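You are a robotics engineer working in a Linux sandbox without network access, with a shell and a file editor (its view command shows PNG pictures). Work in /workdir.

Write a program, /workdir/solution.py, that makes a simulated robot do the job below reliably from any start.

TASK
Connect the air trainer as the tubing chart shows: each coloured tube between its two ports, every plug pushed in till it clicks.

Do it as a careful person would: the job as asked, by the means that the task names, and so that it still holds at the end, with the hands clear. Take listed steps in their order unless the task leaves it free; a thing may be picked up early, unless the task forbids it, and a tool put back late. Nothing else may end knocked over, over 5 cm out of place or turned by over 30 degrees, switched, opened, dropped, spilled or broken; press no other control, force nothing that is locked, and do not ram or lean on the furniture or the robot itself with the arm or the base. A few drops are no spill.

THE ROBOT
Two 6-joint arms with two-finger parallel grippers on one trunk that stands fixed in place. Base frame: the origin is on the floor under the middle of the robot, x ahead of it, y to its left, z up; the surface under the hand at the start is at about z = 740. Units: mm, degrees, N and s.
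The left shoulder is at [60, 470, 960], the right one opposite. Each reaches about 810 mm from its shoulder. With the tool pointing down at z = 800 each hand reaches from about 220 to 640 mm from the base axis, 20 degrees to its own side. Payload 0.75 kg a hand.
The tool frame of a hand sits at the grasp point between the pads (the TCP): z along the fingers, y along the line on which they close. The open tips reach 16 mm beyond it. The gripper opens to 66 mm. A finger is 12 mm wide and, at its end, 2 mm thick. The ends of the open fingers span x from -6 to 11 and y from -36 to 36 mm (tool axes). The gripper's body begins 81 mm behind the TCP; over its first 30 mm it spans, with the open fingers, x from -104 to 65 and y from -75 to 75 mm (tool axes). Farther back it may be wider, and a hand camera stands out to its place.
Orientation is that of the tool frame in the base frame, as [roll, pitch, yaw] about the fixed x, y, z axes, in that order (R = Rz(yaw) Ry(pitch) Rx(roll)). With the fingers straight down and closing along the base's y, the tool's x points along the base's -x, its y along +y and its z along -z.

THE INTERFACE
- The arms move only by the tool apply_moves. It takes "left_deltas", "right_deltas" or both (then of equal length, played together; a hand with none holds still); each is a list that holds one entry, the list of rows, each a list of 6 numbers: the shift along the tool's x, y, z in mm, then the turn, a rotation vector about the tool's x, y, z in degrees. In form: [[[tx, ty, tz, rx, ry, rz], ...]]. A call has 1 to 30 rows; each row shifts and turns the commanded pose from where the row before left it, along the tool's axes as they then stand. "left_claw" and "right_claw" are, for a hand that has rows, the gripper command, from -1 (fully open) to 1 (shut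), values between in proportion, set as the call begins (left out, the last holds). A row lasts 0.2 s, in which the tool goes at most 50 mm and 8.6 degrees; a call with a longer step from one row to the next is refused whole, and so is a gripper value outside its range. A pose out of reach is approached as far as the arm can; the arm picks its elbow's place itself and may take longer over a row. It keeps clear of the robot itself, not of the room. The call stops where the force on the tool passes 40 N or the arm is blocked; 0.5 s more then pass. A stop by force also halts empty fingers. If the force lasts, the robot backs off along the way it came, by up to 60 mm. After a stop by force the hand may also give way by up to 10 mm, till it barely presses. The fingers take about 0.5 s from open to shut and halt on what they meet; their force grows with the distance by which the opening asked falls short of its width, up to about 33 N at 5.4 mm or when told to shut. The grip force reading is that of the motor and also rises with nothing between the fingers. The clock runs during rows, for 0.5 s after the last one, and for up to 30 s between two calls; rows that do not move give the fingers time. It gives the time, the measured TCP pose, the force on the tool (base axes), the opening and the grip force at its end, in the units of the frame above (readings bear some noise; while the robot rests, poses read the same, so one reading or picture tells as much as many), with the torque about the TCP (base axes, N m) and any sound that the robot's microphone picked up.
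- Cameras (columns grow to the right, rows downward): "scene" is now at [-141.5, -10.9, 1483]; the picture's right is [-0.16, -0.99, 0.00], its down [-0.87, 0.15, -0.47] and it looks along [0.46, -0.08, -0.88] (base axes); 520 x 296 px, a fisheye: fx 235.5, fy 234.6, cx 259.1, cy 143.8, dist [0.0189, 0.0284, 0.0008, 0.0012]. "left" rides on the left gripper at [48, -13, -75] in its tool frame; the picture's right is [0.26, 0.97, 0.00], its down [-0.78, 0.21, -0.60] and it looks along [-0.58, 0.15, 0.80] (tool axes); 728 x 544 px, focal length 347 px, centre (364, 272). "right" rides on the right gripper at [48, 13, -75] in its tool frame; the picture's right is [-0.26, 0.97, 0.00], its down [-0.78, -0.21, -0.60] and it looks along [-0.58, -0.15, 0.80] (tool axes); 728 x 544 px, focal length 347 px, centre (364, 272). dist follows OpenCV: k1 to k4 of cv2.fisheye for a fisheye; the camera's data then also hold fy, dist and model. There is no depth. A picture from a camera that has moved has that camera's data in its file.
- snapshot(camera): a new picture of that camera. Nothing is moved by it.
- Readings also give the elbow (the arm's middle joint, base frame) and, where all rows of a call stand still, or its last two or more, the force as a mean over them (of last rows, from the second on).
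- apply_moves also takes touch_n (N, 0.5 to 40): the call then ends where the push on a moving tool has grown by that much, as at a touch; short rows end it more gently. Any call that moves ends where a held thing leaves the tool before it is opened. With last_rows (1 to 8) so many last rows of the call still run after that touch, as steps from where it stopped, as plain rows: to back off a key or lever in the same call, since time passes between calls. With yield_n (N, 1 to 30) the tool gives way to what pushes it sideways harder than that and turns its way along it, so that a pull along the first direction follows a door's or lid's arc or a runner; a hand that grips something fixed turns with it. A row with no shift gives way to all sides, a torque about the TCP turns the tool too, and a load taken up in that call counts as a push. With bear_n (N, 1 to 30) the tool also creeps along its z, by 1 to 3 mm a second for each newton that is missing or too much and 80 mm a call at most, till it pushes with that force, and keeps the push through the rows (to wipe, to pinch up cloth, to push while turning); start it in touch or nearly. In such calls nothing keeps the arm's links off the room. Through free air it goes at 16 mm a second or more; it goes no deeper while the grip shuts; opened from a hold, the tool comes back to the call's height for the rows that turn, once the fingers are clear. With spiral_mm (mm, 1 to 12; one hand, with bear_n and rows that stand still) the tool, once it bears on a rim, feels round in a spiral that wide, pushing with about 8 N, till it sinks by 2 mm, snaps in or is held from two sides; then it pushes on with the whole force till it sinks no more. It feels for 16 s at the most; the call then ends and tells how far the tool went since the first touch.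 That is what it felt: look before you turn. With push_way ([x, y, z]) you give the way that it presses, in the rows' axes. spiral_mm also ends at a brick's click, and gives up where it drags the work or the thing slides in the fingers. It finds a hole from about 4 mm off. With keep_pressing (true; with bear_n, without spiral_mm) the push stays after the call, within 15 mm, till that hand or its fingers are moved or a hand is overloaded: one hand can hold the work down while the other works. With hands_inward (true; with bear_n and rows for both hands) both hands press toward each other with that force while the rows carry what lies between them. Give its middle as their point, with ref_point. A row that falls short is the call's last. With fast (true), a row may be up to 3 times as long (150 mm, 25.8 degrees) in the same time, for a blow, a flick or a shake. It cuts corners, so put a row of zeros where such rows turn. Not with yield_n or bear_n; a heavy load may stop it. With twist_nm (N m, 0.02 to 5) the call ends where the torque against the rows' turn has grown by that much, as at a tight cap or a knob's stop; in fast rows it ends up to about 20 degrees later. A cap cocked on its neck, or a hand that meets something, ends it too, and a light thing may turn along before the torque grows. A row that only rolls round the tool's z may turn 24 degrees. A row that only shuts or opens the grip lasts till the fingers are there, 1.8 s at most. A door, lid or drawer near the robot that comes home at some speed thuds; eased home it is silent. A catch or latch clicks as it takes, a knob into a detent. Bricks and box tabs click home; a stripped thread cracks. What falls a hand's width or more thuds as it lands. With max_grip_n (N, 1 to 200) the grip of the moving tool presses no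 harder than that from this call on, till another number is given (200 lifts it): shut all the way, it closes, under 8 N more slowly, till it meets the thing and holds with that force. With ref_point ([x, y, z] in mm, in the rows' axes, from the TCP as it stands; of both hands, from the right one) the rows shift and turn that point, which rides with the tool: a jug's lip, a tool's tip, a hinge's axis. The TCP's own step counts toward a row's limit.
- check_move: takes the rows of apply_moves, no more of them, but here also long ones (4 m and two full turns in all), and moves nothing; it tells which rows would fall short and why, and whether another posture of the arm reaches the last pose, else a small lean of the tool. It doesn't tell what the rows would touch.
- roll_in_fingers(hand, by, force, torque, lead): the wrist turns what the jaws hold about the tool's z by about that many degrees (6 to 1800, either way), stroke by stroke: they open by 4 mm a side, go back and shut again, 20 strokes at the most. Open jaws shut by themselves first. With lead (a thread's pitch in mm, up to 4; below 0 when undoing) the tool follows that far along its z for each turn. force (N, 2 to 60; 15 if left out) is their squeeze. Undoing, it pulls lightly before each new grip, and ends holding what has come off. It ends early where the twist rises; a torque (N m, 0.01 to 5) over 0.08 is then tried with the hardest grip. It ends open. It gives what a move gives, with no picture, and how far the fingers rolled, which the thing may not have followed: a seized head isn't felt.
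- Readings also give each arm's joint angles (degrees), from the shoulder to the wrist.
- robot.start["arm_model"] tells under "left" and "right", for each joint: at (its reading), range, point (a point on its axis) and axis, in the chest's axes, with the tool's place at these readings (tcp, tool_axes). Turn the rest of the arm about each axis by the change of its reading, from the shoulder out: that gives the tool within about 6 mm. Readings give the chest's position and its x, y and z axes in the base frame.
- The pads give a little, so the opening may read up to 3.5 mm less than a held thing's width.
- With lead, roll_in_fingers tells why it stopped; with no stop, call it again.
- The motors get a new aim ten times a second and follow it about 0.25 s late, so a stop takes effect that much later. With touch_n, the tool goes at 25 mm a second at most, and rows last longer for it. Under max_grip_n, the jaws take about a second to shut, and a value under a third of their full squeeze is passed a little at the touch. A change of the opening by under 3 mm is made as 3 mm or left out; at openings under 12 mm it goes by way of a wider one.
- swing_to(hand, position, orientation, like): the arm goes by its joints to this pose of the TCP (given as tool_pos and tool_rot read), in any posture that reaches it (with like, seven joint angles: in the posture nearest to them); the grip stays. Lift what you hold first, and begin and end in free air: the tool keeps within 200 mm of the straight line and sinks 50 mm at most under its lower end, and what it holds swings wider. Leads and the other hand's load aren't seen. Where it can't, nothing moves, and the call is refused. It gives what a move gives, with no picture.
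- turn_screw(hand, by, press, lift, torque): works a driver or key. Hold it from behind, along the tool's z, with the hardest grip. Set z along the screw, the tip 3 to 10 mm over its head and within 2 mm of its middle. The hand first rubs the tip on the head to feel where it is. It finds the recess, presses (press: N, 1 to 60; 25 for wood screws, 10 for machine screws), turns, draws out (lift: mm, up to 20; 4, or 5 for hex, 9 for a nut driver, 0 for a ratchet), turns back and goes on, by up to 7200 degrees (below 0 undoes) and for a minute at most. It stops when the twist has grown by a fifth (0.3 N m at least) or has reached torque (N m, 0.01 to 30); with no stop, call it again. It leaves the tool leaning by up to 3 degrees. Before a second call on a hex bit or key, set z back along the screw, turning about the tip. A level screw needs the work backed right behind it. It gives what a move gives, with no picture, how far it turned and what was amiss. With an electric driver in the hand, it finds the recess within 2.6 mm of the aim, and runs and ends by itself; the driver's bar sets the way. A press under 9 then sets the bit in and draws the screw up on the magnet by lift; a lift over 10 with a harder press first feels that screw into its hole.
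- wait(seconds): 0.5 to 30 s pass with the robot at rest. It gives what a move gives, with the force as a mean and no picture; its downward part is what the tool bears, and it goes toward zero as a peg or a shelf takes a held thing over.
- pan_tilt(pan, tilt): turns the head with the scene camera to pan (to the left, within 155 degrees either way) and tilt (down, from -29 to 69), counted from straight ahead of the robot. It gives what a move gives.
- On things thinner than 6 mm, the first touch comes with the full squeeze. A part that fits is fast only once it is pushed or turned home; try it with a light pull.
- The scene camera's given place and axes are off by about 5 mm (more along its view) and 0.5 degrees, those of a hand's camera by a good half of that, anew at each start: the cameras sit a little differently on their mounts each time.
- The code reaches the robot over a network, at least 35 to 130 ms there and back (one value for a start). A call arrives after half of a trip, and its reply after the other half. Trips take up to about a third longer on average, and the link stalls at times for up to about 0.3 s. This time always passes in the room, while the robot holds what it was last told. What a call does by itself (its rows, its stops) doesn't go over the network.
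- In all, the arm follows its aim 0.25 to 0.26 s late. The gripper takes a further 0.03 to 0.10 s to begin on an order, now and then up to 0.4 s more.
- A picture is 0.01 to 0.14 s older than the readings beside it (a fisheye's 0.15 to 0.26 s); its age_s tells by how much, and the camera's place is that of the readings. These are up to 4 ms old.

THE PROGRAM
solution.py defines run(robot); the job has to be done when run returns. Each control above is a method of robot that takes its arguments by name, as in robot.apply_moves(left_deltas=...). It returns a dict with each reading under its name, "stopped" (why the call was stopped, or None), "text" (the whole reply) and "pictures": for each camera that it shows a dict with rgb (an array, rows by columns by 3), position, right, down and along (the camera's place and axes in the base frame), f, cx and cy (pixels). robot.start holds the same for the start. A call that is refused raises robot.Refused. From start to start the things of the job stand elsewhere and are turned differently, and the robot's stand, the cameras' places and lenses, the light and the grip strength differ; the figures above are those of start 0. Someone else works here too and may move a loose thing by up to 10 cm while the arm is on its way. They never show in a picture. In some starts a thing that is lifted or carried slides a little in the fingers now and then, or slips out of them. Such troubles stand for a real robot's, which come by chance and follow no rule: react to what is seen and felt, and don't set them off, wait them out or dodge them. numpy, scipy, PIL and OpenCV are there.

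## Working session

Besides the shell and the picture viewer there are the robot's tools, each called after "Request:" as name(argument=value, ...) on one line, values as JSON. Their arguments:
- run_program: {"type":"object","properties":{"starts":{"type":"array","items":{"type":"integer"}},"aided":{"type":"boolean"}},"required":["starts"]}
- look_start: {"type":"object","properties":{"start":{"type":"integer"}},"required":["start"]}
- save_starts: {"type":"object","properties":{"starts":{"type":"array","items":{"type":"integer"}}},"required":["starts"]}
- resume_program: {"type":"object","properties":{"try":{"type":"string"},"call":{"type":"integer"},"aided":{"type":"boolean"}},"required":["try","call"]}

Start 0 reads:
time: 0.0
left_tool_pos: [333.3, 117.7, 991.5]
left_tool_rot: [179.0, -0.7, 179.8]
left_force: [-0.4, -0.2, -0.1]
left_torque: [-0.02, 0.01, 0.01]
left_grip_width: 65.9
left_gripper_force: 0.1
left_joint angles: [52.2, 18.7, 0.0, 77.8, 0.0, 84.8, 52.0]
left_elbow: [153.1, 349.0, 1224.8]
right_tool_pos: [309.4, -171.4, 1061.2]
right_tool_rot: [-179.2, -0.8, -179.8]
right_force: [-0.6, 0.0, 0.6]
right_torque: [-0.02, 0.0, -0.02]
right_grip_width: 65.9
right_gripper_force: 0.0
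right_joint angles: [50.1, 6.5, 0.0, 81.6, 0.1, 93.0, 49.9]
right_elbow: [120.1, -398.2, 1250.9]
chest position: [0.0, 0.1, 960.0]
chest axes: [[1.0, 0.0, 0.0], [0.0, 1.0, 0.0], [0.0, 0.0, 1.0]]
head pan, tilt: [-9.5, 62.1]
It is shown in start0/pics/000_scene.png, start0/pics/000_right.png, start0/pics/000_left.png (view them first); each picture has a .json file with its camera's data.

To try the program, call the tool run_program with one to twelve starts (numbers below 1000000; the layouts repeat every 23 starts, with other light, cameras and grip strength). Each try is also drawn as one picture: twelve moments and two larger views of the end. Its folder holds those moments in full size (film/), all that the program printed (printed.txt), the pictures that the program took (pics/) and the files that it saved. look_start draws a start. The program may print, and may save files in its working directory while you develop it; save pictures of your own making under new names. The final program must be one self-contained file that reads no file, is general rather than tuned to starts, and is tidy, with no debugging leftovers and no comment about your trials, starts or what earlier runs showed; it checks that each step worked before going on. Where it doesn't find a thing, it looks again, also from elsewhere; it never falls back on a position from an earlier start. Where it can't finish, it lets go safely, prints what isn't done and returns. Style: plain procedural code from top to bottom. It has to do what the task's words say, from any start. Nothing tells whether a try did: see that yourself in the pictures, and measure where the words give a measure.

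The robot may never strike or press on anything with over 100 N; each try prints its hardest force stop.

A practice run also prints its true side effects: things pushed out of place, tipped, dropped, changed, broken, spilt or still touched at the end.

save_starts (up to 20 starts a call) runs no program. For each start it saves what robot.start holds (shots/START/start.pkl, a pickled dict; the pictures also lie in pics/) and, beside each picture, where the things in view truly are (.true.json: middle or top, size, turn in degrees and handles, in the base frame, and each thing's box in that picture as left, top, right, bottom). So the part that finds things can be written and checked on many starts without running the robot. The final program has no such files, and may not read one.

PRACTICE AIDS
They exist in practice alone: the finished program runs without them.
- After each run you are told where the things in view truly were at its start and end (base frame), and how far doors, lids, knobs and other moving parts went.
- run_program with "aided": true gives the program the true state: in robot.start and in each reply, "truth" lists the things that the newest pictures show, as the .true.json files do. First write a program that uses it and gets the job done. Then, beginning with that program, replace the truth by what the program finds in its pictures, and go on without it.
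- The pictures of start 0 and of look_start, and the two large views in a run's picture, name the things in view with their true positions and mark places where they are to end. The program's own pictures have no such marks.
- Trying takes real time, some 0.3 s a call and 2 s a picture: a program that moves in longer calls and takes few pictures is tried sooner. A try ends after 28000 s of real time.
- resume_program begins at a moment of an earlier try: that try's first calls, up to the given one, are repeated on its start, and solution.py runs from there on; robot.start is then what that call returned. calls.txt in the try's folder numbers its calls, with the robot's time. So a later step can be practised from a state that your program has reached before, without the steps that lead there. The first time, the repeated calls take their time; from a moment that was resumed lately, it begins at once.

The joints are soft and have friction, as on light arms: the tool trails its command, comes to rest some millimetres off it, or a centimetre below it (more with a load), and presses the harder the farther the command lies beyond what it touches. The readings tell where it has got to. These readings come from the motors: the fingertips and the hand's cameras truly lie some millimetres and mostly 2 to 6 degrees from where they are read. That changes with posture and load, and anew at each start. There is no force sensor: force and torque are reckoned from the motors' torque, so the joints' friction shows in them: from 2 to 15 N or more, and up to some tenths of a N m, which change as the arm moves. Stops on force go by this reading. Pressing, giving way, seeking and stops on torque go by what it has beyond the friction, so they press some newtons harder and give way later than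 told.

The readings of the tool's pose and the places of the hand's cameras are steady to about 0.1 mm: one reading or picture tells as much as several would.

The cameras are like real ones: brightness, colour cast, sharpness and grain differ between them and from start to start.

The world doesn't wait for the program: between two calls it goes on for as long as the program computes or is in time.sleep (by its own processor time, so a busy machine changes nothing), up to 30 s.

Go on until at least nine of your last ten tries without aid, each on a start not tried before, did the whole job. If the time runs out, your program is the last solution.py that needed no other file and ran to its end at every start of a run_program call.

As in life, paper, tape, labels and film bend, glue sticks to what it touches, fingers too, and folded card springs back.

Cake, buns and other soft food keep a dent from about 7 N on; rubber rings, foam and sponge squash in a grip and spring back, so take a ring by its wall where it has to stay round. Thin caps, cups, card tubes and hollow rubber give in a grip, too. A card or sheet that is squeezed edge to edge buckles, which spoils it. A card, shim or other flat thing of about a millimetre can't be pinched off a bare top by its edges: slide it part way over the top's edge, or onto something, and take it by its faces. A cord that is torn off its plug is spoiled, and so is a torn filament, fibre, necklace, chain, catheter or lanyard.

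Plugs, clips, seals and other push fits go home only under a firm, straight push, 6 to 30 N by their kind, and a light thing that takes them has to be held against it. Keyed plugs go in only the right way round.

```bash
cd /workdir; ls -laR . | head -50; cat start0/pics/*.json; nproc; free -g; python3 -c "import cv2, scipy, numpy; print(cv2.__version__, scipy.__version__, numpy.__version__)"
```

```text
.:
total 16
drwxr-xr-x  4 agent agent 4096 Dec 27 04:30 .
drwxr-xr-x 22 root  root  4096 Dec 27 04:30 ..
drwxr-xr-x  2 agent agent 4096 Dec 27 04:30 pics
drwxr-xr-x  3 agent agent 4096 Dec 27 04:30 start0

./pics:
total 8
drwxr-xr-x 2 agent agent 4096 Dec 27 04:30 .
drwxr-xr-x 4 agent agent 4096 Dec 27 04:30 ..

./start0:
total 12
drwxr-xr-x 3 agent agent 4096 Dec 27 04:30 .
drwxr-xr-x 4 agent agent 4096 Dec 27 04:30 ..
drwxr-xr-x 2 agent agent 4096 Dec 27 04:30 pics

./start0/pics:
total 1360
drwxr-xr-x 2 agent agent   4096 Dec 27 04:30 .
drwxr-xr-x 3 agent agent   4096 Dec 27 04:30 ..
-rw-r--r-- 1 agent agent    196 Jan  1  1970 000_left.json
-rw-r--r-- 1 agent agent 532867 Jan  1  1970 000_left.png
-rw-r--r-- 1 agent agent    198 Jan  1  1970 000_right.json
-rw-r--r-- 1 agent agent 625466 Jan  1  1970 000_right.png
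-rw-r--r-- 1 agent agent    269 Jan  1  1970 000_scene.json
-rw-r--r-- 1 agent agent 208685 Jan  1  1970 000_scene.png
{"position": [285.9, 103.9, 1066.3], "right": [-0.2534, 0.9671, 0.0215], "down": [0.7838, 0.1923, 0.5905], "along": [0.5669, 0.1665, -0.8067], "f": 346.8, "cx": 364.0, "cy": 272.0, "age_s": 0.036}{"position": [263.3, -157.0, 1135.1], "right": [0.2525, 0.9674, -0.0167], "down": [0.7844, -0.1946, 0.5889], "along": [0.5665, -0.1618, -0.808], "f": 346.8, "cx": 364.0, "cy": 272.0, "age_s": 0.049}{"position": [-141.5, -10.9, 1483.0], "right": [-0.1647, -0.9863, 0.0], "down": [-0.872, 0.1456, -0.4674], "along": [0.461, -0.077, -0.884], "f": 235.5, "cx": 259.1, "cy": 143.8, "fy": 234.6, "dist": [0.0189, 0.0284, 0.0008, 0.0012], "model": "fisheye", "age_s": 0.196}2
               total        used        free      shared  buff/cache   available
Mem:               3           0           3           0           0           3
Swap:              0           0           0
4.12.0 1.16.1 2.3.5
```

View /workdir/start0/pics/000_scene.png

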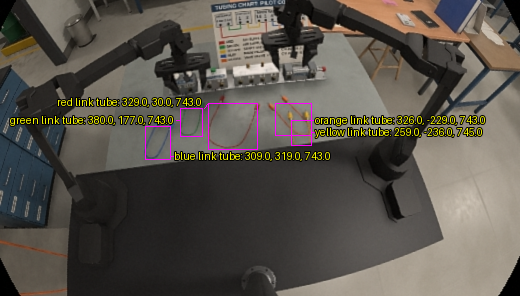

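View /workdir/start0/pics/000_right.png

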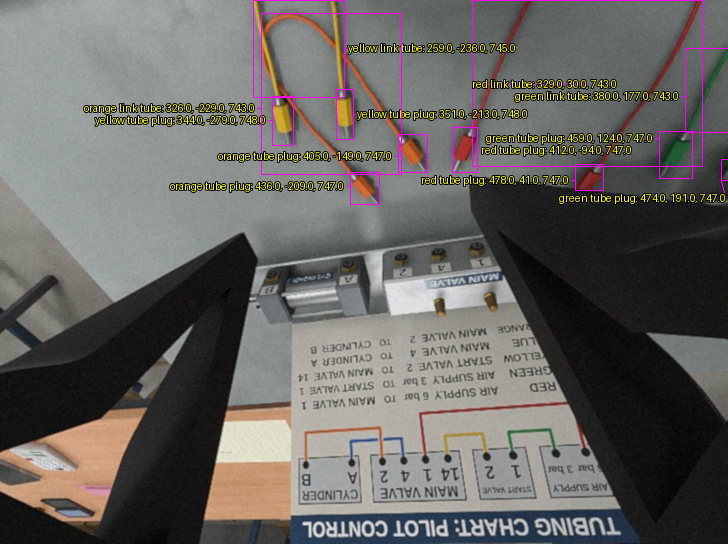

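View /workdir/start0/pics/000_left.png

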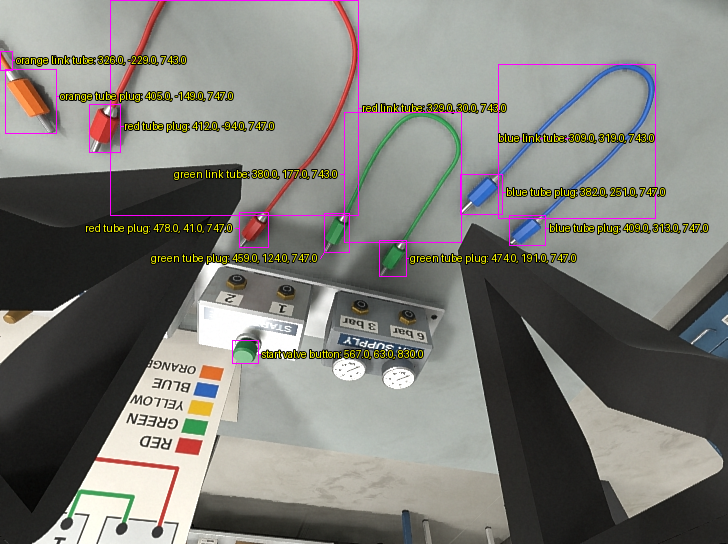

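Request:
save_starts(starts=[0,1,2,3,4,5,6,7,8,9,10,11,12,13,14,15,16,17,18,19])

```text
shots/0: start.pkl, pics/000_scene.true.json, pics/000_right.true.json, pics/000_left.true.json
shots/1: start.pkl, pics/000_scene.true.json, pics/000_right.true.json, pics/000_left.true.json
shots/2: start.pkl, pics/000_scene.true.json, pics/000_right.true.json, pics/000_left.true.json
shots/3: start.pkl, pics/000_scene.true.json, pics/000_right.true.json, pics/000_left.true.json
shots/4: start.pkl, pics/000_scene.true.json, pics/000_right.true.json, pics/000_left.true.json
shots/5: start.pkl, pics/000_scene.true.json, pics/000_right.true.json, pics/000_left.true.json
shots/6: start.pkl, pics/000_scene.true.json, pics/000_right.true.json, pics/000_left.true.json
shots/7: start.pkl, pics/000_scene.true.json, pics/000_right.true.json, pics/000_left.true.json
shots/8: start.pkl, pics/000_scene.true.json, pics/000_right.true.json, pics/000_left.true.json
shots/9: start.pkl, pics/000_scene.true.json, pics/000_right.true.json, pics/000_left.true.json
shots/10: start.pkl, pics/000_scene.true.json, pics/000_right.true.json, pics/000_left.true.json
shots/11: start.pkl, pics/000_scene.true.json, pics/000_right.true.json, pics/000_left.true.json
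shots/12: start.pkl, pics/000_scene.true.json, pics/000_right.true.json, pics/000_left.true.json
shots/13: start.pkl, pics/000_scene.true.json, pics/000_right.true.json, pics/000_left.true.json
shots/14: start.pkl, pics/000_scene.true.json, pics/000_right.true.json, pics/000_left.true.json
shots/15: start.pkl, pics/000_scene.true.json, pics/000_right.true.json, pics/000_left.true.json
shots/16: start.pkl, pics/000_scene.true.json, pics/000_right.true.json, pics/000_left.true.json
shots/17: start.pkl, pics/000_scene.true.json, pics/000_right.true.json, pics/000_left.true.json
shots/18: start.pkl, pics/000_scene.true.json, pics/000_right.true.json, pics/000_left.true.json
shots/19: start.pkl, pics/000_scene.true.json, pics/000_right.true.json, pics/000_left.true.json
```

Request:
look_start(start=1)

```text
time: 0.0
left_tool_pos: [417.4, 386.1, 1073.2]
left_tool_rot: [179.8, -1.2, 179.9]
left_force: [0.1, -0.2, -0.2]
left_torque: [0.03, 0.03, -0.02]
left_grip_width: 66.0
left_gripper_force: 0.1
left_joint angles: [13.2, 2.4, 0.0, 84.6, 0.1, 94.2, 13.0]
left_elbow: [130.1, 454.0, 1256.9]
right_tool_pos: [284.7, -45.9, 1067.1]
right_tool_rot: [-179.1, -0.6, -179.5]
right_force: [-1.3, -0.3, -0.1]
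right_torque: [0.0, 0.02, -0.02]
right_grip_width: 66.0
right_gripper_force: 0.1
right_joint angles: [62.0, 27.6, 0.0, 49.3, 0.2, 104.3, 61.6]
right_elbow: [150.1, -301.0, 1198.1]
chest position: [0.0, -0.0, 960.0]
chest axes: [[1.0, 0.0004, 0.0], [-0.0004, 1.0, 0.0], [0.0, 0.0, 1.0]]
head pan, tilt: [-18.8, 68.8]
pictures: runs/002_start1/pics/000_scene.png, runs/002_start1/pics/000_right.png, runs/002_start1/pics/000_left.png
```

Request:
save_starts(starts=[20,21,22,23,24])

```text
shots/20: start.pkl, pics/000_scene.true.json, pics/000_right.true.json, pics/000_left.true.json
shots/21: start.pkl, pics/000_scene.true.json, pics/000_right.true.json, pics/000_left.true.json
shots/22: start.pkl, pics/000_scene.true.json, pics/000_right.true.json, pics/000_left.true.json
shots/23: start.pkl, pics/000_scene.true.json, pics/000_right.true.json, pics/000_left.true.json
shots/24: start.pkl, pics/000_scene.true.json, pics/000_right.true.json, pics/000_left.true.json
```

```bash
cd /workdir; ls shots/0 shots/0/pics; cat shots/0/pics/000_scene.true.json; echo; cat shots/0/pics/000_left.true.json; python3 -c "
import pickle
d=pickle.load(open('shots/0/start.pkl','rb'))
for k,v in d.items():
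    if k=='pictures':
        for c,p in v.items(): print(c,{a:(b if a!='rgb' else b.shape) for a,b in p.items()})
    else: print(k,':',v)
"
```

```text
shots/0:
pics
start.pkl

shots/0/pics:
000_left.json
000_left.png
000_left.true.json
000_right.json
000_right.png
000_right.true.json
000_scene.json
000_scene.png
000_scene.true.json
{"time_s": 0.0, "things": [{"name": "red link tube", "centre": [329.0, 30.0, 743.0], "corners": [[253.0, 5.0, 742.0], [392.0, -84.0, 747.0], [458.0, 50.0, 747.0], [297.0, 104.0, 742.0]], "top_z": 747.0, "box": [208, 103, 257, 149]}, {"name": "red tube plug", "centre": [478.0, 41.0, 747.0], "size": [15.0, 15.0, 49.0], "yaw": -116.0, "tilt": 90, "foot_top_z": [740.0, 755.0]}, {"name": "red tube plug", "centre": [412.0, -94.0, 747.0], "size": [15.0, 15.0, 49.0], "yaw": -116.0, "tilt": 90, "foot_top_z": [740.0, 755.0]}, {"name": "green link tube", "centre": [380.0, 177.0, 743.0], "corners": [[332.0, 165.0, 742.0], [437.0, 129.0, 747.0], [452.0, 196.0, 747.0], [344.0, 213.0, 742.0]], "top_z": 747.0, "box": [180, 108, 202, 136]}, {"name": "green tube plug", "centre": [474.0, 191.0, 747.0], "size": [15.0, 15.0, 49.0], "yaw": -103.0, "tilt": 90, "foot_top_z": [740.0, 755.0]}, {"name": "green tube plug", "centre": [459.0, 124.0, 747.0], "size": [15.0, 15.0, 49.0], "yaw": -102.0, "tilt": 90, "foot_top_z": [740.0, 755.0]}, {"name": "yellow link tube", "centre": [259.0, -236.0, 745.0], "corners": [[212.0, -249.0, 744.0], [322.0, -276.0, 748.0], [328.0, -210.0, 748.0], [216.0, -208.0, 742.0]], "top_z": 748.0, "box": [291, 120, 311, 145]}, {"name": "yellow tube plug", "centre": [351.0, -213.0, 748.0], "size": [15.0, 15.0, 49.0], "yaw": -97.0, "tilt": 89, "foot_top_z": [740.0, 756.0]}, {"name": "yellow tube plug", "centre": [344.0, -279.0, 748.0], "size":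 [15.0, 15.0, 49.0], "yaw": -96.0, "tilt": 89, "foot_top_z": [740.0, 756.0]}, {"name": "blue link tube", "centre": [309.0, 319.0, 743.0], "corners": [[252.0, 318.0, 742.0], [361.0, 260.0, 747.0], [388.0, 322.0, 747.0], [273.0, 359.0, 742.0]], "top_z": 747.0, "box": [145, 126, 170, 159]}, {"name": "blue tube plug", "centre": [409.0, 313.0, 747.0], "size": [15.0, 15.0, 49.0], "yaw": -113.0, "tilt": 90, "foot_top_z": [740.0, 755.0]}, {"name": "blue tube plug", "centre": [382.0, 251.0, 747.0], "size": [15.0, 15.0, 49.0], "yaw": -113.0, "tilt": 90, "foot_top_z": [740.0, 755.0]}, {"name": "orange link tube", "centre": [326.0, -229.0, 743.0], "corners": [[261.0, -237.0, 742.0], [282.0, -278.0, 742.0], [416.0, -220.0, 747.0], [385.0, -159.0, 747.0]], "top_z": 747.0, "box": [275, 103, 311, 135]}, {"name": "orange tube plug", "centre": [405.0, -149.0, 747.0], "size": [15.0, 15.0, 49.0], "yaw": -62.0, "tilt": 90, "foot_top_z": [740.0, 755.0]}, {"name": "orange tube plug", "centre": [436.0, -209.0, 747.0], "size": [15.0, 15.0, 49.0], "yaw": -62.0, "tilt": 90, "foot_top_z": [740.0, 755.0]}, {"name": "start valve button", "centre": [567.0, 63.0, 830.0], "handles": [[567.0, 63.0, 837.0]], "moves": "slides", "axis": [0.0, 0.0, -1.0], "now": -0.0, "shut_open": [0.0, 5.0]}]}
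{"time_s": 0.0, "things": [{"name": "red link tube", "centre": [329.0, 30.0, 743.0], "corners": [[253.0, 5.0, 742.0], [392.0, -84.0, 747.0], [458.0, 50.0, 747.0], [297.0, 104.0, 742.0]], "top_z": 747.0, "box": [110, 0, 358, 215]}, {"name": "red tube plug", "centre": [478.0, 41.0, 747.0], "size": [15.0, 15.0, 49.0], "yaw": -116.0, "tilt": 90, "foot_top_z": [740.0, 755.0], "box": [239, 212, 268, 247]}, {"name": "red tube plug", "centre": [412.0, -94.0, 747.0], "size": [15.0, 15.0, 49.0], "yaw": -116.0, "tilt": 90, "foot_top_z": [740.0, 755.0], "box": [89, 104, 120, 152]}, {"name": "green link tube", "centre": [380.0, 177.0, 743.0], "corners": [[332.0, 165.0, 742.0], [437.0, 129.0, 747.0], [452.0, 196.0, 747.0], [344.0, 213.0, 742.0]], "top_z": 747.0, "box": [344, 112, 461, 242]}, {"name": "green tube plug", "centre": [474.0, 191.0, 747.0], "size": [15.0, 15.0, 49.0], "yaw": -103.0, "tilt": 90, "foot_top_z": [740.0, 755.0], "box": [379, 240, 406, 276]}, {"name": "green tube plug", "centre": [459.0, 124.0, 747.0], "size": [15.0, 15.0, 49.0], "yaw": -102.0, "tilt": 90, "foot_top_z": [740.0, 755.0], "box": [324, 213, 349, 252]}, {"name": "yellow link tube", "centre": [259.0, -236.0, 745.0], "corners": [[212.0, -249.0, 744.0], [322.0, -276.0, 748.0], [328.0, -210.0, 748.0], [216.0, -208.0, 742.0]], "top_z": 748.0}, {"name": "yellow tube plug", "centre": [351.0, -213.0, 748.0], "size": [15.0, 15.0, 49.0], "yaw": -97.0, "tilt": 89, "foot_top_z": [740.0, 756.0]}, {"name": "yellow tube plug", "centre": [344.0, -279.0, 748.0], "size": [15.0, 15.0, 49.0], "yaw": -96.0, "tilt": 89, "foot_top_z": [740.0, 756.0]}, {"name": "blue link tube", "centre": [309.0, 319.0, 743.0], "corners": [[252.0, 318.0, 742.0], [361.0, 260.0, 747.0], [388.0, 322.0, 747.0], [273.0, 359.0, 742.0]], "top_z": 747.0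, "box": [498, 64, 655, 218]}, {"name": "blue tube plug", "centre": [409.0, 313.0, 747.0], "size": [15.0, 15.0, 49.0], "yaw": -113.0, "tilt": 90, "foot_top_z": [740.0, 755.0], "box": [509, 215, 545, 245]}, {"name": "blue tube plug", "centre": [382.0, 251.0, 747.0], "size": [15.0, 15.0, 49.0], "yaw": -113.0, "tilt": 90, "foot_top_z": [740.0, 755.0], "box": [460, 174, 502, 214]}, {"name": "orange link tube", "centre": [326.0, -229.0, 743.0], "corners": [[261.0, -237.0, 742.0], [282.0, -278.0, 742.0], [416.0, -220.0, 747.0], [385.0, -159.0, 747.0]], "top_z": 747.0, "box": [0, 51, 12, 70]}, {"name": "orange tube plug", "centre": [405.0, -149.0, 747.0], "size": [15.0, 15.0, 49.0], "yaw": -62.0, "tilt": 90, "foot_top_z": [740.0, 755.0], "box": [5, 69, 56, 133]}, {"name": "orange tube plug", "centre": [436.0, -209.0, 747.0], "size": [15.0, 15.0, 49.0], "yaw": -62.0, "tilt": 90, "foot_top_z": [740.0, 755.0]}, {"name": "start valve button", "centre": [567.0, 63.0, 830.0], "handles": [[567.0, 63.0, 837.0]], "moves": "slides", "axis": [0.0, 0.0, -1.0], "now": -0.0, "shut_open": [0.0, 5.0], "box": [232, 340, 258, 363]}]}stopped : None
text : time: 0.0
left_tool_pos: [333.3, 117.7, 991.5]
left_tool_rot: [179.0, -0.7, 179.8]
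left_force: [-0.4, -0.2, -0.1]
left_torque: [-0.02, 0.01, 0.01]
left_grip_width: 65.9
left_gripper_force: 0.1
left_joint angles: [52.2, 18.7, 0.0, 77.8, 0.0, 84.8, 52.0]
left_elbow: [153.1, 349.0, 1224.8]
right_tool_pos: [309.4, -171.4, 1061.2]
right_tool_rot: [-179.2, -0.8, -179.8]
right_force: [-0.6, 0.0, 0.6]
right_torque: [-0.02, 0.0, -0.02]
right_grip_width: 65.9
right_gripper_force: 0.0
right_joint angles: [50.1, 6.5, 0.0, 81.6, 0.1, 93.0, 49.9]
right_elbow: [120.1, -398.2, 1250.9]
chest position: [0.0, 0.1, 960.0]
chest axes: [[1.0, 0.0, 0.0], [0.0, 1.0, 0.0], [0.0, 0.0, 1.0]]
head pan, tilt: [-9.5, 62.1]
time : 0.0
left_tool_pos : [333.3, 117.7, 991.5]
left_tool_rot : [179.0, -0.7, 179.8]
left_force : [-0.4, -0.2, -0.1]
left_torque : [-0.02, 0.01, 0.01]
left_grip_width : 65.9
left_gripper_force : 0.1
left_joint angles : [52.2, 18.7, 0.0, 77.8, 0.0, 84.8, 52.0]
left_elbow : [153.1, 349.0, 1224.8]
right_tool_pos : [309.4, -171.4, 1061.2]
right_tool_rot : [-179.2, -0.8, -179.8]
right_force : [-0.6, 0.0, 0.6]
right_torque : [-0.02, 0.0, -0.02]
right_grip_width : 65.9
right_gripper_force : 0.0
right_joint angles : [50.1, 6.5, 0.0, 81.6, 0.1, 93.0, 49.9]
right_elbow : [120.1, -398.2, 1250.9]
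chest position : [0.0, 0.1, 960.0]
chest axes : [[1.0, 0.0, 0.0], [0.0, 1.0, 0.0], [0.0, 0.0, 1.0]]
head pan, tilt : [-9.5, 62.1]
scene {'position': array([-141.5,  -10.9, 1483. ]), 'right': array([-0.1647, -0.9863,  0.    ]), 'down': array([-0.872 ,  0.1456, -0.4674]), 'along': array([ 0.461, -0.077, -0.884]), 'f': 235.5, 'cx': 259.1, 'cy': 143.8, 'fy': 234.6, 'dist': array([0.0189, 0.0284, 0.0008, 0.0012]), 'model': 'fisheye', 'age_s': 0.196, 'rgb': (296, 520, 3)}
right {'position': array([ 263.3, -157. , 1135.1]), 'right': array([ 0.2525,  0.9674, -0.0167]), 'down': array([ 0.7844, -0.1946,  0.5889]), 'along': array([ 0.5665, -0.1618, -0.808 ]), 'f': 346.8, 'cx': 364.0, 'cy': 272.0, 'age_s': 0.049, 'rgb': (544, 728, 3)}
left {'position': array([ 285.9,  103.9, 1066.3]), 'right': array([-0.2534,  0.9671,  0.0215]), 'down': array([0.7838, 0.1923, 0.5905]), 'along': array([ 0.5669,  0.1665, -0.8067]), 'f': 346.8, 'cx': 364.0, 'cy': 272.0, 'age_s': 0.036, 'rgb': (544, 728, 3)}
arm_model : {'left': {'at': [52.21, 18.68, 0.0, 77.79, -0.02, 84.84, 51.99], 'range': [[-175.0, 175.0], [-104.0, 70.0], [0.0, 0.0], [2.0, 178.0], [-175.0, 175.0], [-105.0, 126.0], [-175.0, 175.0]], 'point': [[60.0, 470.0, -48.1], [60.0, 470.0, 0.0], [60.0, 470.0, 0.0], [153.4, 349.5, 265.1], [275.2, 192.4, 242.6], [336.1, 113.9, 231.3], [334.7, 115.8, 126.6]], 'axis': [[0.0, 0.0, -1.0], [0.7903, 0.6128, 0.0], [0.0, 0.0, 0.0], [0.7903, 0.6128, 0.0], [-0.6089, 0.7852, 0.1127], [0.7903, 0.6127, 0.0003], [0.0138, -0.0182, 0.9997]], 'slides': [False, False, False, False, False, False, False], 'tcp': [333.4, 117.6, 31.6], 'tool_axes': [[-0.9999, 0.003, 0.0131], [0.0032, 0.9998, 0.0182], [-0.013, 0.0182, -0.9997]]}, 'right': {'at': [50.09, 6.54, 0.0, 81.64, 0.09, 92.99, 49.87], 'range': [[-175.0, 175.0], [-104.0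, 70.0], [0.0, 0.0], [2.0, 178.0], [-175.0, 175.0], [-105.0, 126.0], [-175.0, 175.0]], 'point': [[60.0, -470.0, -48.0], [60.0, -470.0, 0.0], [60.0, -470.0, 0.0], [119.9, -398.4, 291.3], [248.2, -245.1, 297.6], [312.3, -168.4, 300.8], [310.8, -170.0, 196.0]], 'axis': [[0.0, 0.0, 1.0], [-0.767, 0.6416, 0.0], [0.0, 0.0, 0.0], [-0.767, 0.6416, 0.0], [0.6413, 0.7666, 0.0317], [-0.767, 0.6416, 0.0016], [-0.0144, -0.0147, -0.9998]], 'slides': [False, False, False, False, False, False, False], 'tcp': [309.5, -171.4, 101.1], 'tool_axes': [[-0.9999, -0.003, 0.0137], [-0.0032, 0.9999, -0.0147], [-0.0136, -0.0147, -0.9998]]}}
```

```bash
cd /workdir; mkdir -p tmp; python3 -c "
import cv2, numpy as np
for g in range(2):
    ims=[cv2.imread(f'shots/{i}/pics/000_scene.png') for i in range(g*12,g*12+12)]
    for i,im in enumerate(ims): cv2.putText(im,str(g*12+i),(5,20),0,0.7,(0,255,255),2)
    cv2.imwrite(f'tmp/scenes{g}.png',np.vstack([np.hstack(ims[r*3:r*3+3]) for r in range(4)]))
for g in range(4):
    ims=[cv2.rotate(cv2.imread(f'shots/{i}/pics/000_right.png'),cv2.ROTATE_180) for i in range(g*6,g*6+6)]
    for i,im in enumerate(ims): cv2.putText(im,str(g*6+i),(5,20),0,0.7,(0,255,255),2)
    cv2.imwrite(f'tmp/right{g}.png',np.vstack([np.hstack(ims[r*3:r*3+3]) for r in range(2)]))
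"
```

```text
(no output)
```

View /workdir/tmp/scenes0.png

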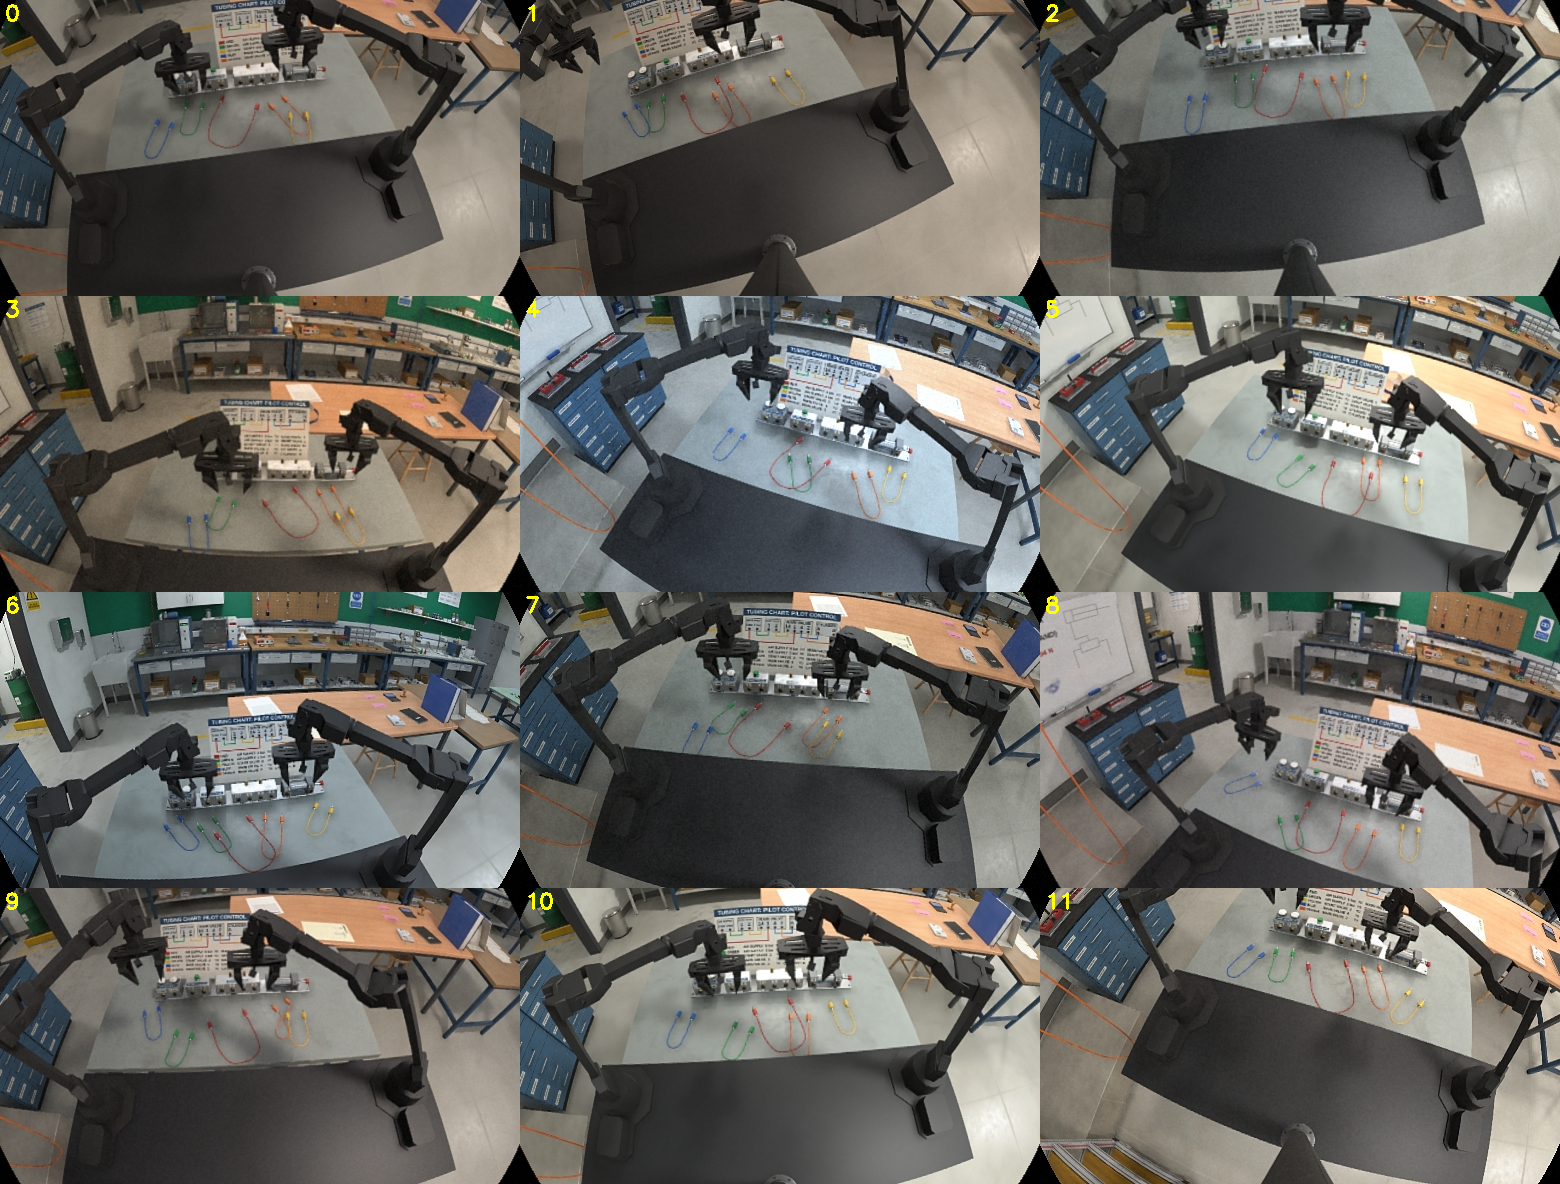

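View /workdir/tmp/right0.png

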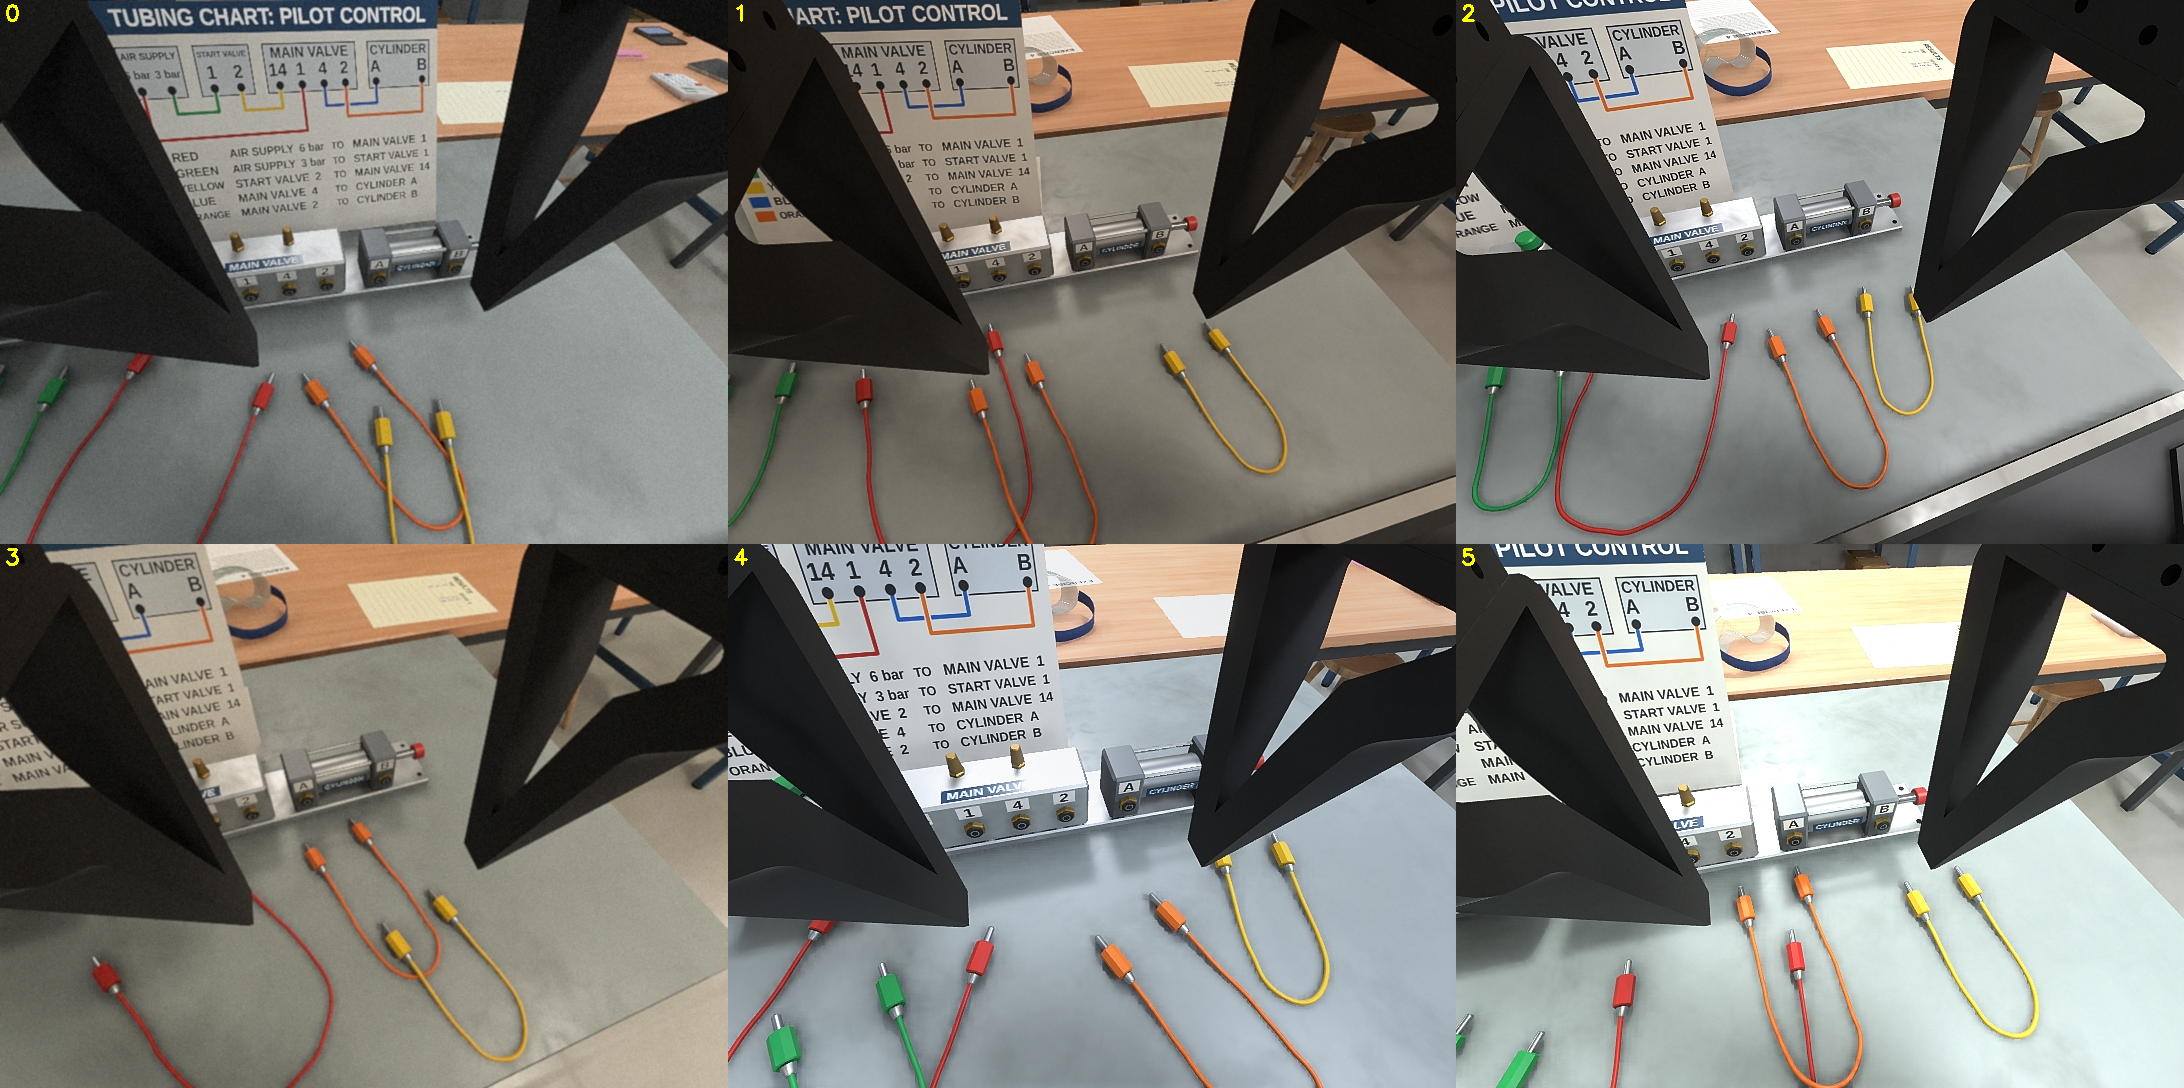

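```bash
cd /workdir; python3 -c "
import json, numpy as np, pickle
for s in range(25):
    T={}
    seen=set()
    L=[]
    for c in ['scene','left','right']:
        for t in json.load(open(f'shots/{s}/pics/000_{c}.true.json'))['things']:
            k=(t['name'],tuple(t['centre']))
            if k in seen: continue
            seen.add(k); L.append(t)
    out=f'{s}: '
    for t in L:
        if 'plug' in t['name']: out+=f\"{t['name'][0]}({t['centre'][0]:.0f},{t['centre'][1]:.0f},{t['centre'][2]:.0f}|{t['yaw']+90:.0f},{t['tilt']}) \"
        elif 'tube' not in t['name']: out+=f\"{t['name']} {t['centre']} \"
    d=pickle.load(open(f'shots/{s}/start.pkl','rb'))
    print(out, d['left_tool_pos'], d['right_tool_pos'], d['pictures']['scene']['position'], d['pictures']['left']['f'],d['pictures']['right']['f'], d['chest position'], d['arm_model']['left']['point'][1])
"
python3 -c "
import cv2, numpy as np
ims=[]
for i in range(6,23):
    for c in ['left','right']:
        im=cv2.rotate(cv2.imread(f'shots/{i}/pics/000_{c}.png'),cv2.ROTATE_180)
        im=im[:380,:560] if c=='right' else im[:380,168:]
        im=cv2.resize(im,None,fx=0.6,fy=0.6,interpolation=cv2.INTER_AREA)
        cv2.putText(im,str(i),(5,20),0,0.7,(0,255,255),2)
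        ims.append(im)
ims+= [ims[0]*0]*2
cv2.imwrite('tmp/charts.png',np.vstack([np.hstack(ims[r*6:r*6+6]) for r in range(6)]))
"
```

```text
0: r(478,41,747|-26,90) r(412,-94,747|-26,90) g(474,191,747|-13,90) g(459,124,747|-12,90) y(351,-213,748|-7,89) y(344,-279,748|-6,89) b(409,313,747|-23,90) b(382,251,747|-23,90) o(405,-149,747|28,90) o(436,-209,747|28,90) start valve button [567.0, 63.0, 830.0]  [333.3, 117.7, 991.5] [309.4, -171.4, 1061.2] [-141.5  -10.9 1483. ] 346.8 346.8 [0.0, 0.1, 960.0] [60.0, 470.0, 0.0]
1: r(423,183,747|10,90) r(450,35,747|10,90) g(451,337,747|-4,90) g(450,268,747|-3,90) y(373,-172,747|13,90) y(389,-238,747|13,90) b(447,455,747|26,90) b(463,392,748|25,90) o(382,59,747|14,90) o(399,-7,747|15,90)  [417.4, 386.1, 1073.2] [284.7, -45.9, 1067.1] [-152.8  -18.5 1476.9] 346.8 346.8 [0.0, -0.0, 960.0] [60.0, 470.0, 0.0]
2: r(479,58,747|-20,90) r(428,-83,747|-20,90) g(452,178,747|-1,90) g(451,110,747|-1,90) y(416,-265,747|-15,90) y(399,-331,747|-15,90) b(385,369,747|-6,90) b(378,301,747|-6,90) o(392,-134,747|8,90) o(401,-202,747|8,90) start valve button [567.0, 113.0, 830.0]  [407.2, 204.4, 992.2] [260.1, -126.8, 1072.5] [-150.1   -6.4 1476.9] 346.8 346.8 [0.2, -0.1, 960.2] [60.0, 470.0, 0.0]
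3: r(449,-6,747|30,90) g(466,184,747|-14,90) g(450,117,747|-14,90) y(383,-293,747|16,90) y(401,-358,747|16,90) b(358,289,747|13,90) b(373,223,747|13,90) o(509,-237,747|14,90) o(526,-303,747|14,90) start valve button [617.0, 63.0, 830.0]  [273.3, 95.3, 1054.9] [346.5, -233.2, 1049.7] [-1.1770e+02  8.0000e-01  1.5175e+03] 346.8 346.8 [0.0, 0.0, 960.0] [60.0, 470.0, 0.0]
4: r(479,153,747|-27,90) r(411,18,747|-24,90) g(378,164,747|27,90) g(399,92,748|22,89) y(460,-235,747|-10,90) y(447,-302,747|-10,90) b(433,452,747|-9,90) b(422,385,747|-9,90) o(382,-94,747|25,90) o(410,-155,747|25,90) start valve button [567.0, 163.0, 830.0]  [336.0, 249.4, 1064.8] [346.1, -61.9, 990.4] [-133.    26.7 1498.6] 346.8 346.8 [0.0, 0.1, 960.0] [60.0, 470.0, 0.0]
5: r(414,83,747|-2,90) r(409,-74,747|-2,90) g(399,219,747|-24,90) g(371,156,747|-24,90) y(435,-216,747|6,90) y(442,-284,747|6,90) b(471,357,747|-6,90) o(470,-32,747|6,90) o(482,-98,747|7,90) start valve button [567.0, 213.0, 830.0]  [294.4, 196.8, 1094.1] [342.8, -79.1, 1025.8] [-129.9   28.  1497.9] 346.8 346.8 [0.0, 0.0, 960.1] [60.0, 470.0, 0.0]
6: r(381,58,748|28,88) r(446,-73,747|24,90) g(424,123,747|28,90) g(457,63,747|28,90) y(461,-361,747|-37,90) y(420,-415,747|-37,90) b(437,263,747|36,90) b(477,208,747|36,90) o(442,-138,748|-14,89) o(421,-202,747|-15,90) start valve button [567.0, 63.0, 830.0]  [340.8, 92.8, 1041.7] [295.0, -195.3, 1096.2] [-116.7  -14.8 1523.4] 346.8 346.8 [0.3, 0.0, 960.0] [60.0, 470.0, 0.0]
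7: r(461,143,747|-34,90) r(377,19,747|-34,90) g(459,255,747|-32,90) g(424,197,747|-32,90) y(395,-129,747|-28,90) y(352,-182,747|-29,90) b(346,383,747|-12,90) b(332,316,747|-12,90) o(463,-130,747|-34,90) o(424,-183,747|-32,90) start valve button [567.0, 163.0, 830.0]  [308.9, 173.9, 1060.9] [331.8, -118.8, 991.9] [-136.5    5.7 1488.9] 346.8 346.8 [-0.0, -0.1, 960.1] [60.0, 470.0, 0.0]
8: r(449,251,747|4,90) r(459,101,747|4,90) g(326,322,747|37,90) g(367,268,747|37,90) y(472,-145,747|4,90) y(476,-213,747|4,90) b(505,554,747|-39,90) b(463,501,747|-39,90) o(415,27,747|-6,90) o(408,-40,747|-6,90)  [356.3, 398.8, 1040.6] [287.3, -16.3, 1043.1] [-123.7   36.5 1521.7] 346.8 346.8 [0.1, -0.1, 960.0] [60.0, 470.0, 0.0]
9: r(422,157,747|20,90) r(473,16,747|20,90) g(391,292,747|-15,90) g(374,226,747|-15,90) y(446,-155,748|0,90) y(447,-223,747|0,90) b(506,460,747|16,90) b(525,395,747|16,90) o(487,-107,747|33,90) o(524,-164,747|33,90) start valve button [617.0, 213.0, 830.0]  [328.8, 259.1, 1100.8] [351.4, -25.9, 1025.3] [-133.9   -4.7 1491.6] 346.8 346.8 [0.0, 0.2, 960.1] [60.0, 470.0, 0.0]
10: r(423,48,747|16,90) r(464,-96,747|16,90) g(369,123,747|-23,90) g(342,60,747|-23,90) y(435,-258,747|7,90) y(443,-326,747|7,90) o(390,-91,747|-5,90) o(382,-158,747|-7,90) start valve button [567.0, 113.0, 830.0] tubing chart [730.0, -7.0, 873.0]  [330.7, 124.1, 991.9] [268.0, -110.1, 1084.5] [-136.7   -5.4 1488.5] 346.8 346.8 [0.0, 0.1, 959.9] [60.0, 470.0, 0.0]
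11: r(383,153,747|26,90) r(448,17,747|26,90) g(416,297,747|7,90) g(425,230,747|7,90) y(405,-248,747|-28,90) y(373,-308,747|-28,90) b(410,407,747|-23,90) b(384,344,747|-23,90) o(446,-55,747|25,90) o(474,-117,747|25,90) start valve button [567.0, 163.0, 830.0]  [355.6, 220.1, 1060.9] [345.0, -69.1, 990.2] [-152.5   17.5 1476.9] 346.8 346.8 [-0.1, -0.1, 959.9] [60.0, 470.0, 0.0]
12: r(420,125,747|2,90) r(424,-25,747|2,90) g(404,246,747|16,90) g(423,181,747|16,90) y(365,-270,747|20,90) y(388,-334,747|20,90) b(465,391,747|-27,90) b(434,330,747|-27,90) o(387,-132,747|24,90) o(415,-194,747|24,90) start valve button [567.0, 113.0, 830.0]  [329.9, 125.5, 992.1] [314.8, -160.8, 1095.2] [-125.6   24.4 1508.6] 346.8 346.8 [-0.0, -0.1, 959.9] [60.0, 470.0, 0.0]
13: r(397,115,747|-7,90) r(377,-34,747|-7,90) g(402,268,747|27,90) g(433,207,747|27,90) y(344,-203,747|18,90) y(365,-267,747|18,90) b(449,333,747|33,90) o(449,-32,747|22,90) o(475,-95,747|22,90) start valve button [567.0, 163.0, 830.0]  [260.2, 129.1, 1070.5] [282.7, -55.2, 1040.4] [-158.1   29.5 1476.9] 346.8 346.8 [0.1, 0.1, 960.0] [60.0, 470.0, 0.0]
14: r(449,41,747|-25,90) r(385,-95,747|-25,90) g(446,247,747|3,90) g(449,179,747|3,90) y(461,-325,747|-5,90) b(430,351,747|-2,90) b(428,283,747|-2,90) o(451,-109,747|4,90) o(455,-177,747|4,90) start valve button [567.0, 113.0, 830.0]  [260.8, 126.3, 1074.3] [327.2, -131.7, 992.1] [-144.1   -4.  1481.5] 346.8 346.8 [-0.1, 0.0, 960.1] [60.0, 470.0, 0.0]
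15: r(390,48,747|11,90) r(417,-99,747|11,90) g(398,220,747|28,90) g(429,159,747|28,90) y(434,-271,747|-11,90) y(421,-338,747|-11,90) b(492,403,747|-7,90) b(484,336,747|-7,90) o(469,-147,747|-3,90) o(466,-215,747|-3,90) start valve button [567.0, 113.0, 830.0]  [316.9, 158.3, 1068.3] [334.1, -111.4, 991.5] [-139.4   37.2 1496.5] 346.8 346.8 [-0.1, -0.0, 959.9] [60.0, 470.0, 0.0]
16: r(446,148,747|3,90) r(455,-2,747|3,90) g(451,300,747|0,90) g(451,231,747|0,90) y(362,-210,747|-22,90) y(332,-272,747|-24,90) b(414,443,747|11,90) b(427,376,747|11,90) o(374,-70,747|10,90) o(384,-136,747|0,90)  [437.8, 331.2, 1033.9] [282.2, -61.0, 1045.0] [-128.2   -3.1 1498.9] 346.8 346.8 [0.1, -0.0, 960.0] [60.0, 470.0, 0.0]
17: r(418,187,747|-8,90) r(396,39,747|-8,90) y(357,-154,748|8,89) y(369,-217,747|6,90) b(387,497,747|16,90) b(406,432,747|16,90) o(380,-45,747|30,90) o(413,-105,747|27,90) start valve button [517.0, 213.0, 830.0] tubing chart [695.0, 128.0, 873.0]  [421.5, 388.7, 1021.8] [348.5, -43.9, 989.9] [-154.1   32.9 1480.9] 346.8 346.8 [0.1, 0.0, 960.0] [60.0, 470.0, 0.0]
18: r(406,179,747|-13,90) r(373,33,747|-13,90) g(478,306,748|-23,90) g(455,243,747|-20,90) y(328,-73,747|-13,90) y(314,-135,747|-13,90) b(405,442,747|22,90) b(425,381,748|29,87) o(406,-56,747|-22,90) o(379,-119,747|-21,90) start valve button [567.0, 213.0, 830.0]  [376.6, 309.5, 1040.8] [345.0, -69.5, 990.8] [-149.9   -2.1 1476.8] 346.8 346.8 [-0.1, 0.0, 960.0] [60.0, 470.0, 0.0]
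19: r(474,39,747|-34,90) r(390,-85,747|-34,90) g(364,174,747|22,90) g(390,111,747|22,90) y(462,-369,747|-11,90) y(449,-436,747|-11,90) b(474,209,747|7,90) b(482,141,747|7,90) o(380,-192,747|27,90) o(412,-252,747|27,90) start valve button [567.0, 63.0, 830.0]  [336.5, 108.8, 991.1] [305.0, -180.0, 1096.5] [-126.9   15.8 1503. ] 346.8 346.8 [-0.1, -0.1, 959.9] [60.0, 470.0, 0.0]
20: r(440,96,747|-27,90) r(371,-37,747|-27,90) g(379,220,747|12,90) g(392,154,748|11,90) y(354,-247,747|-33,90) y(324,-295,747|-29,90) b(320,324,747|33,90) b(357,268,747|33,90) o(463,-167,747|-12,90) o(440,-233,747|-9,90) start valve button [567.0, 113.0, 830.0]  [334.0, 114.9, 991.6] [374.7, -183.7, 1015.5] [-128.8   32.5 1508. ] 346.8 346.8 [-0.0, 0.0, 960.1] [60.0, 470.0, 0.0]
21: r(395,114,747|-29,90) g(337,356,747|28,90) g(368,296,747|28,90) b(419,490,747|-30,90) b(385,431,747|-30,90) o(459,34,747|-32,90) o(422,-23,747|-32,90) start valve button [567.0, 263.0, 830.0]  [304.8, 374.2, 1027.5] [285.8, 21.4, 989.6] [-143.    17.4 1484.5] 346.8 346.8 [0.1, -0.1, 960.1] [60.0, 470.0, 0.0]
22: r(431,185,747|-18,90) r(385,42,747|-18,90) g(372,230,748|8,89) g(377,163,747|7,90) y(351,-74,747|-22,90) y(326,-137,747|-22,90) b(443,457,747|18,90) b(464,393,747|18,90) o(457,-21,747|-12,90) o(443,-88,747|-12,90) start valve button [567.0, 213.0, 830.0]  [314.8, 276.8, 1089.1] [350.3, -25.3, 1012.9] [-117.7  -11.2 1519.2] 346.8 346.8 [0.1, 0.1, 959.9] [60.0, 470.0, 0.0]
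23: r(478,41,747|-26,90) r(412,-94,747|-26,90) g(474,191,747|-13,90) g(459,124,747|-12,90) y(351,-213,748|-7,89) y(344,-279,748|-6,89) b(409,313,747|-23,90) b(382,251,747|-23,90) o(405,-149,747|28,90) o(436,-209,747|28,90) start valve button [567.0, 63.0, 830.0]  [328.2, 131.9, 992.3] [387.2, -274.1, 1050.0] [-119.2  -25.8 1523.4] 346.8 346.8 [0.0, 0.1, 960.0] [60.0, 470.0, 0.0]
24: r(423,183,747|10,90) r(450,35,747|10,90) g(451,337,747|-4,90) g(450,268,747|-3,90) y(373,-172,747|13,90) y(389,-238,747|13,90) b(448,455,747|26,90) b(463,392,748|25,90) o(382,59,747|14,90) o(399,-7,747|15,90)  [390.0, 349.0, 1019.0] [347.1, -58.6, 1029.6] [-126.3   37.1 1516.4] 346.8 346.8 [0.1, -0.0, 960.2] [60.0, 470.0, 0.0]
```

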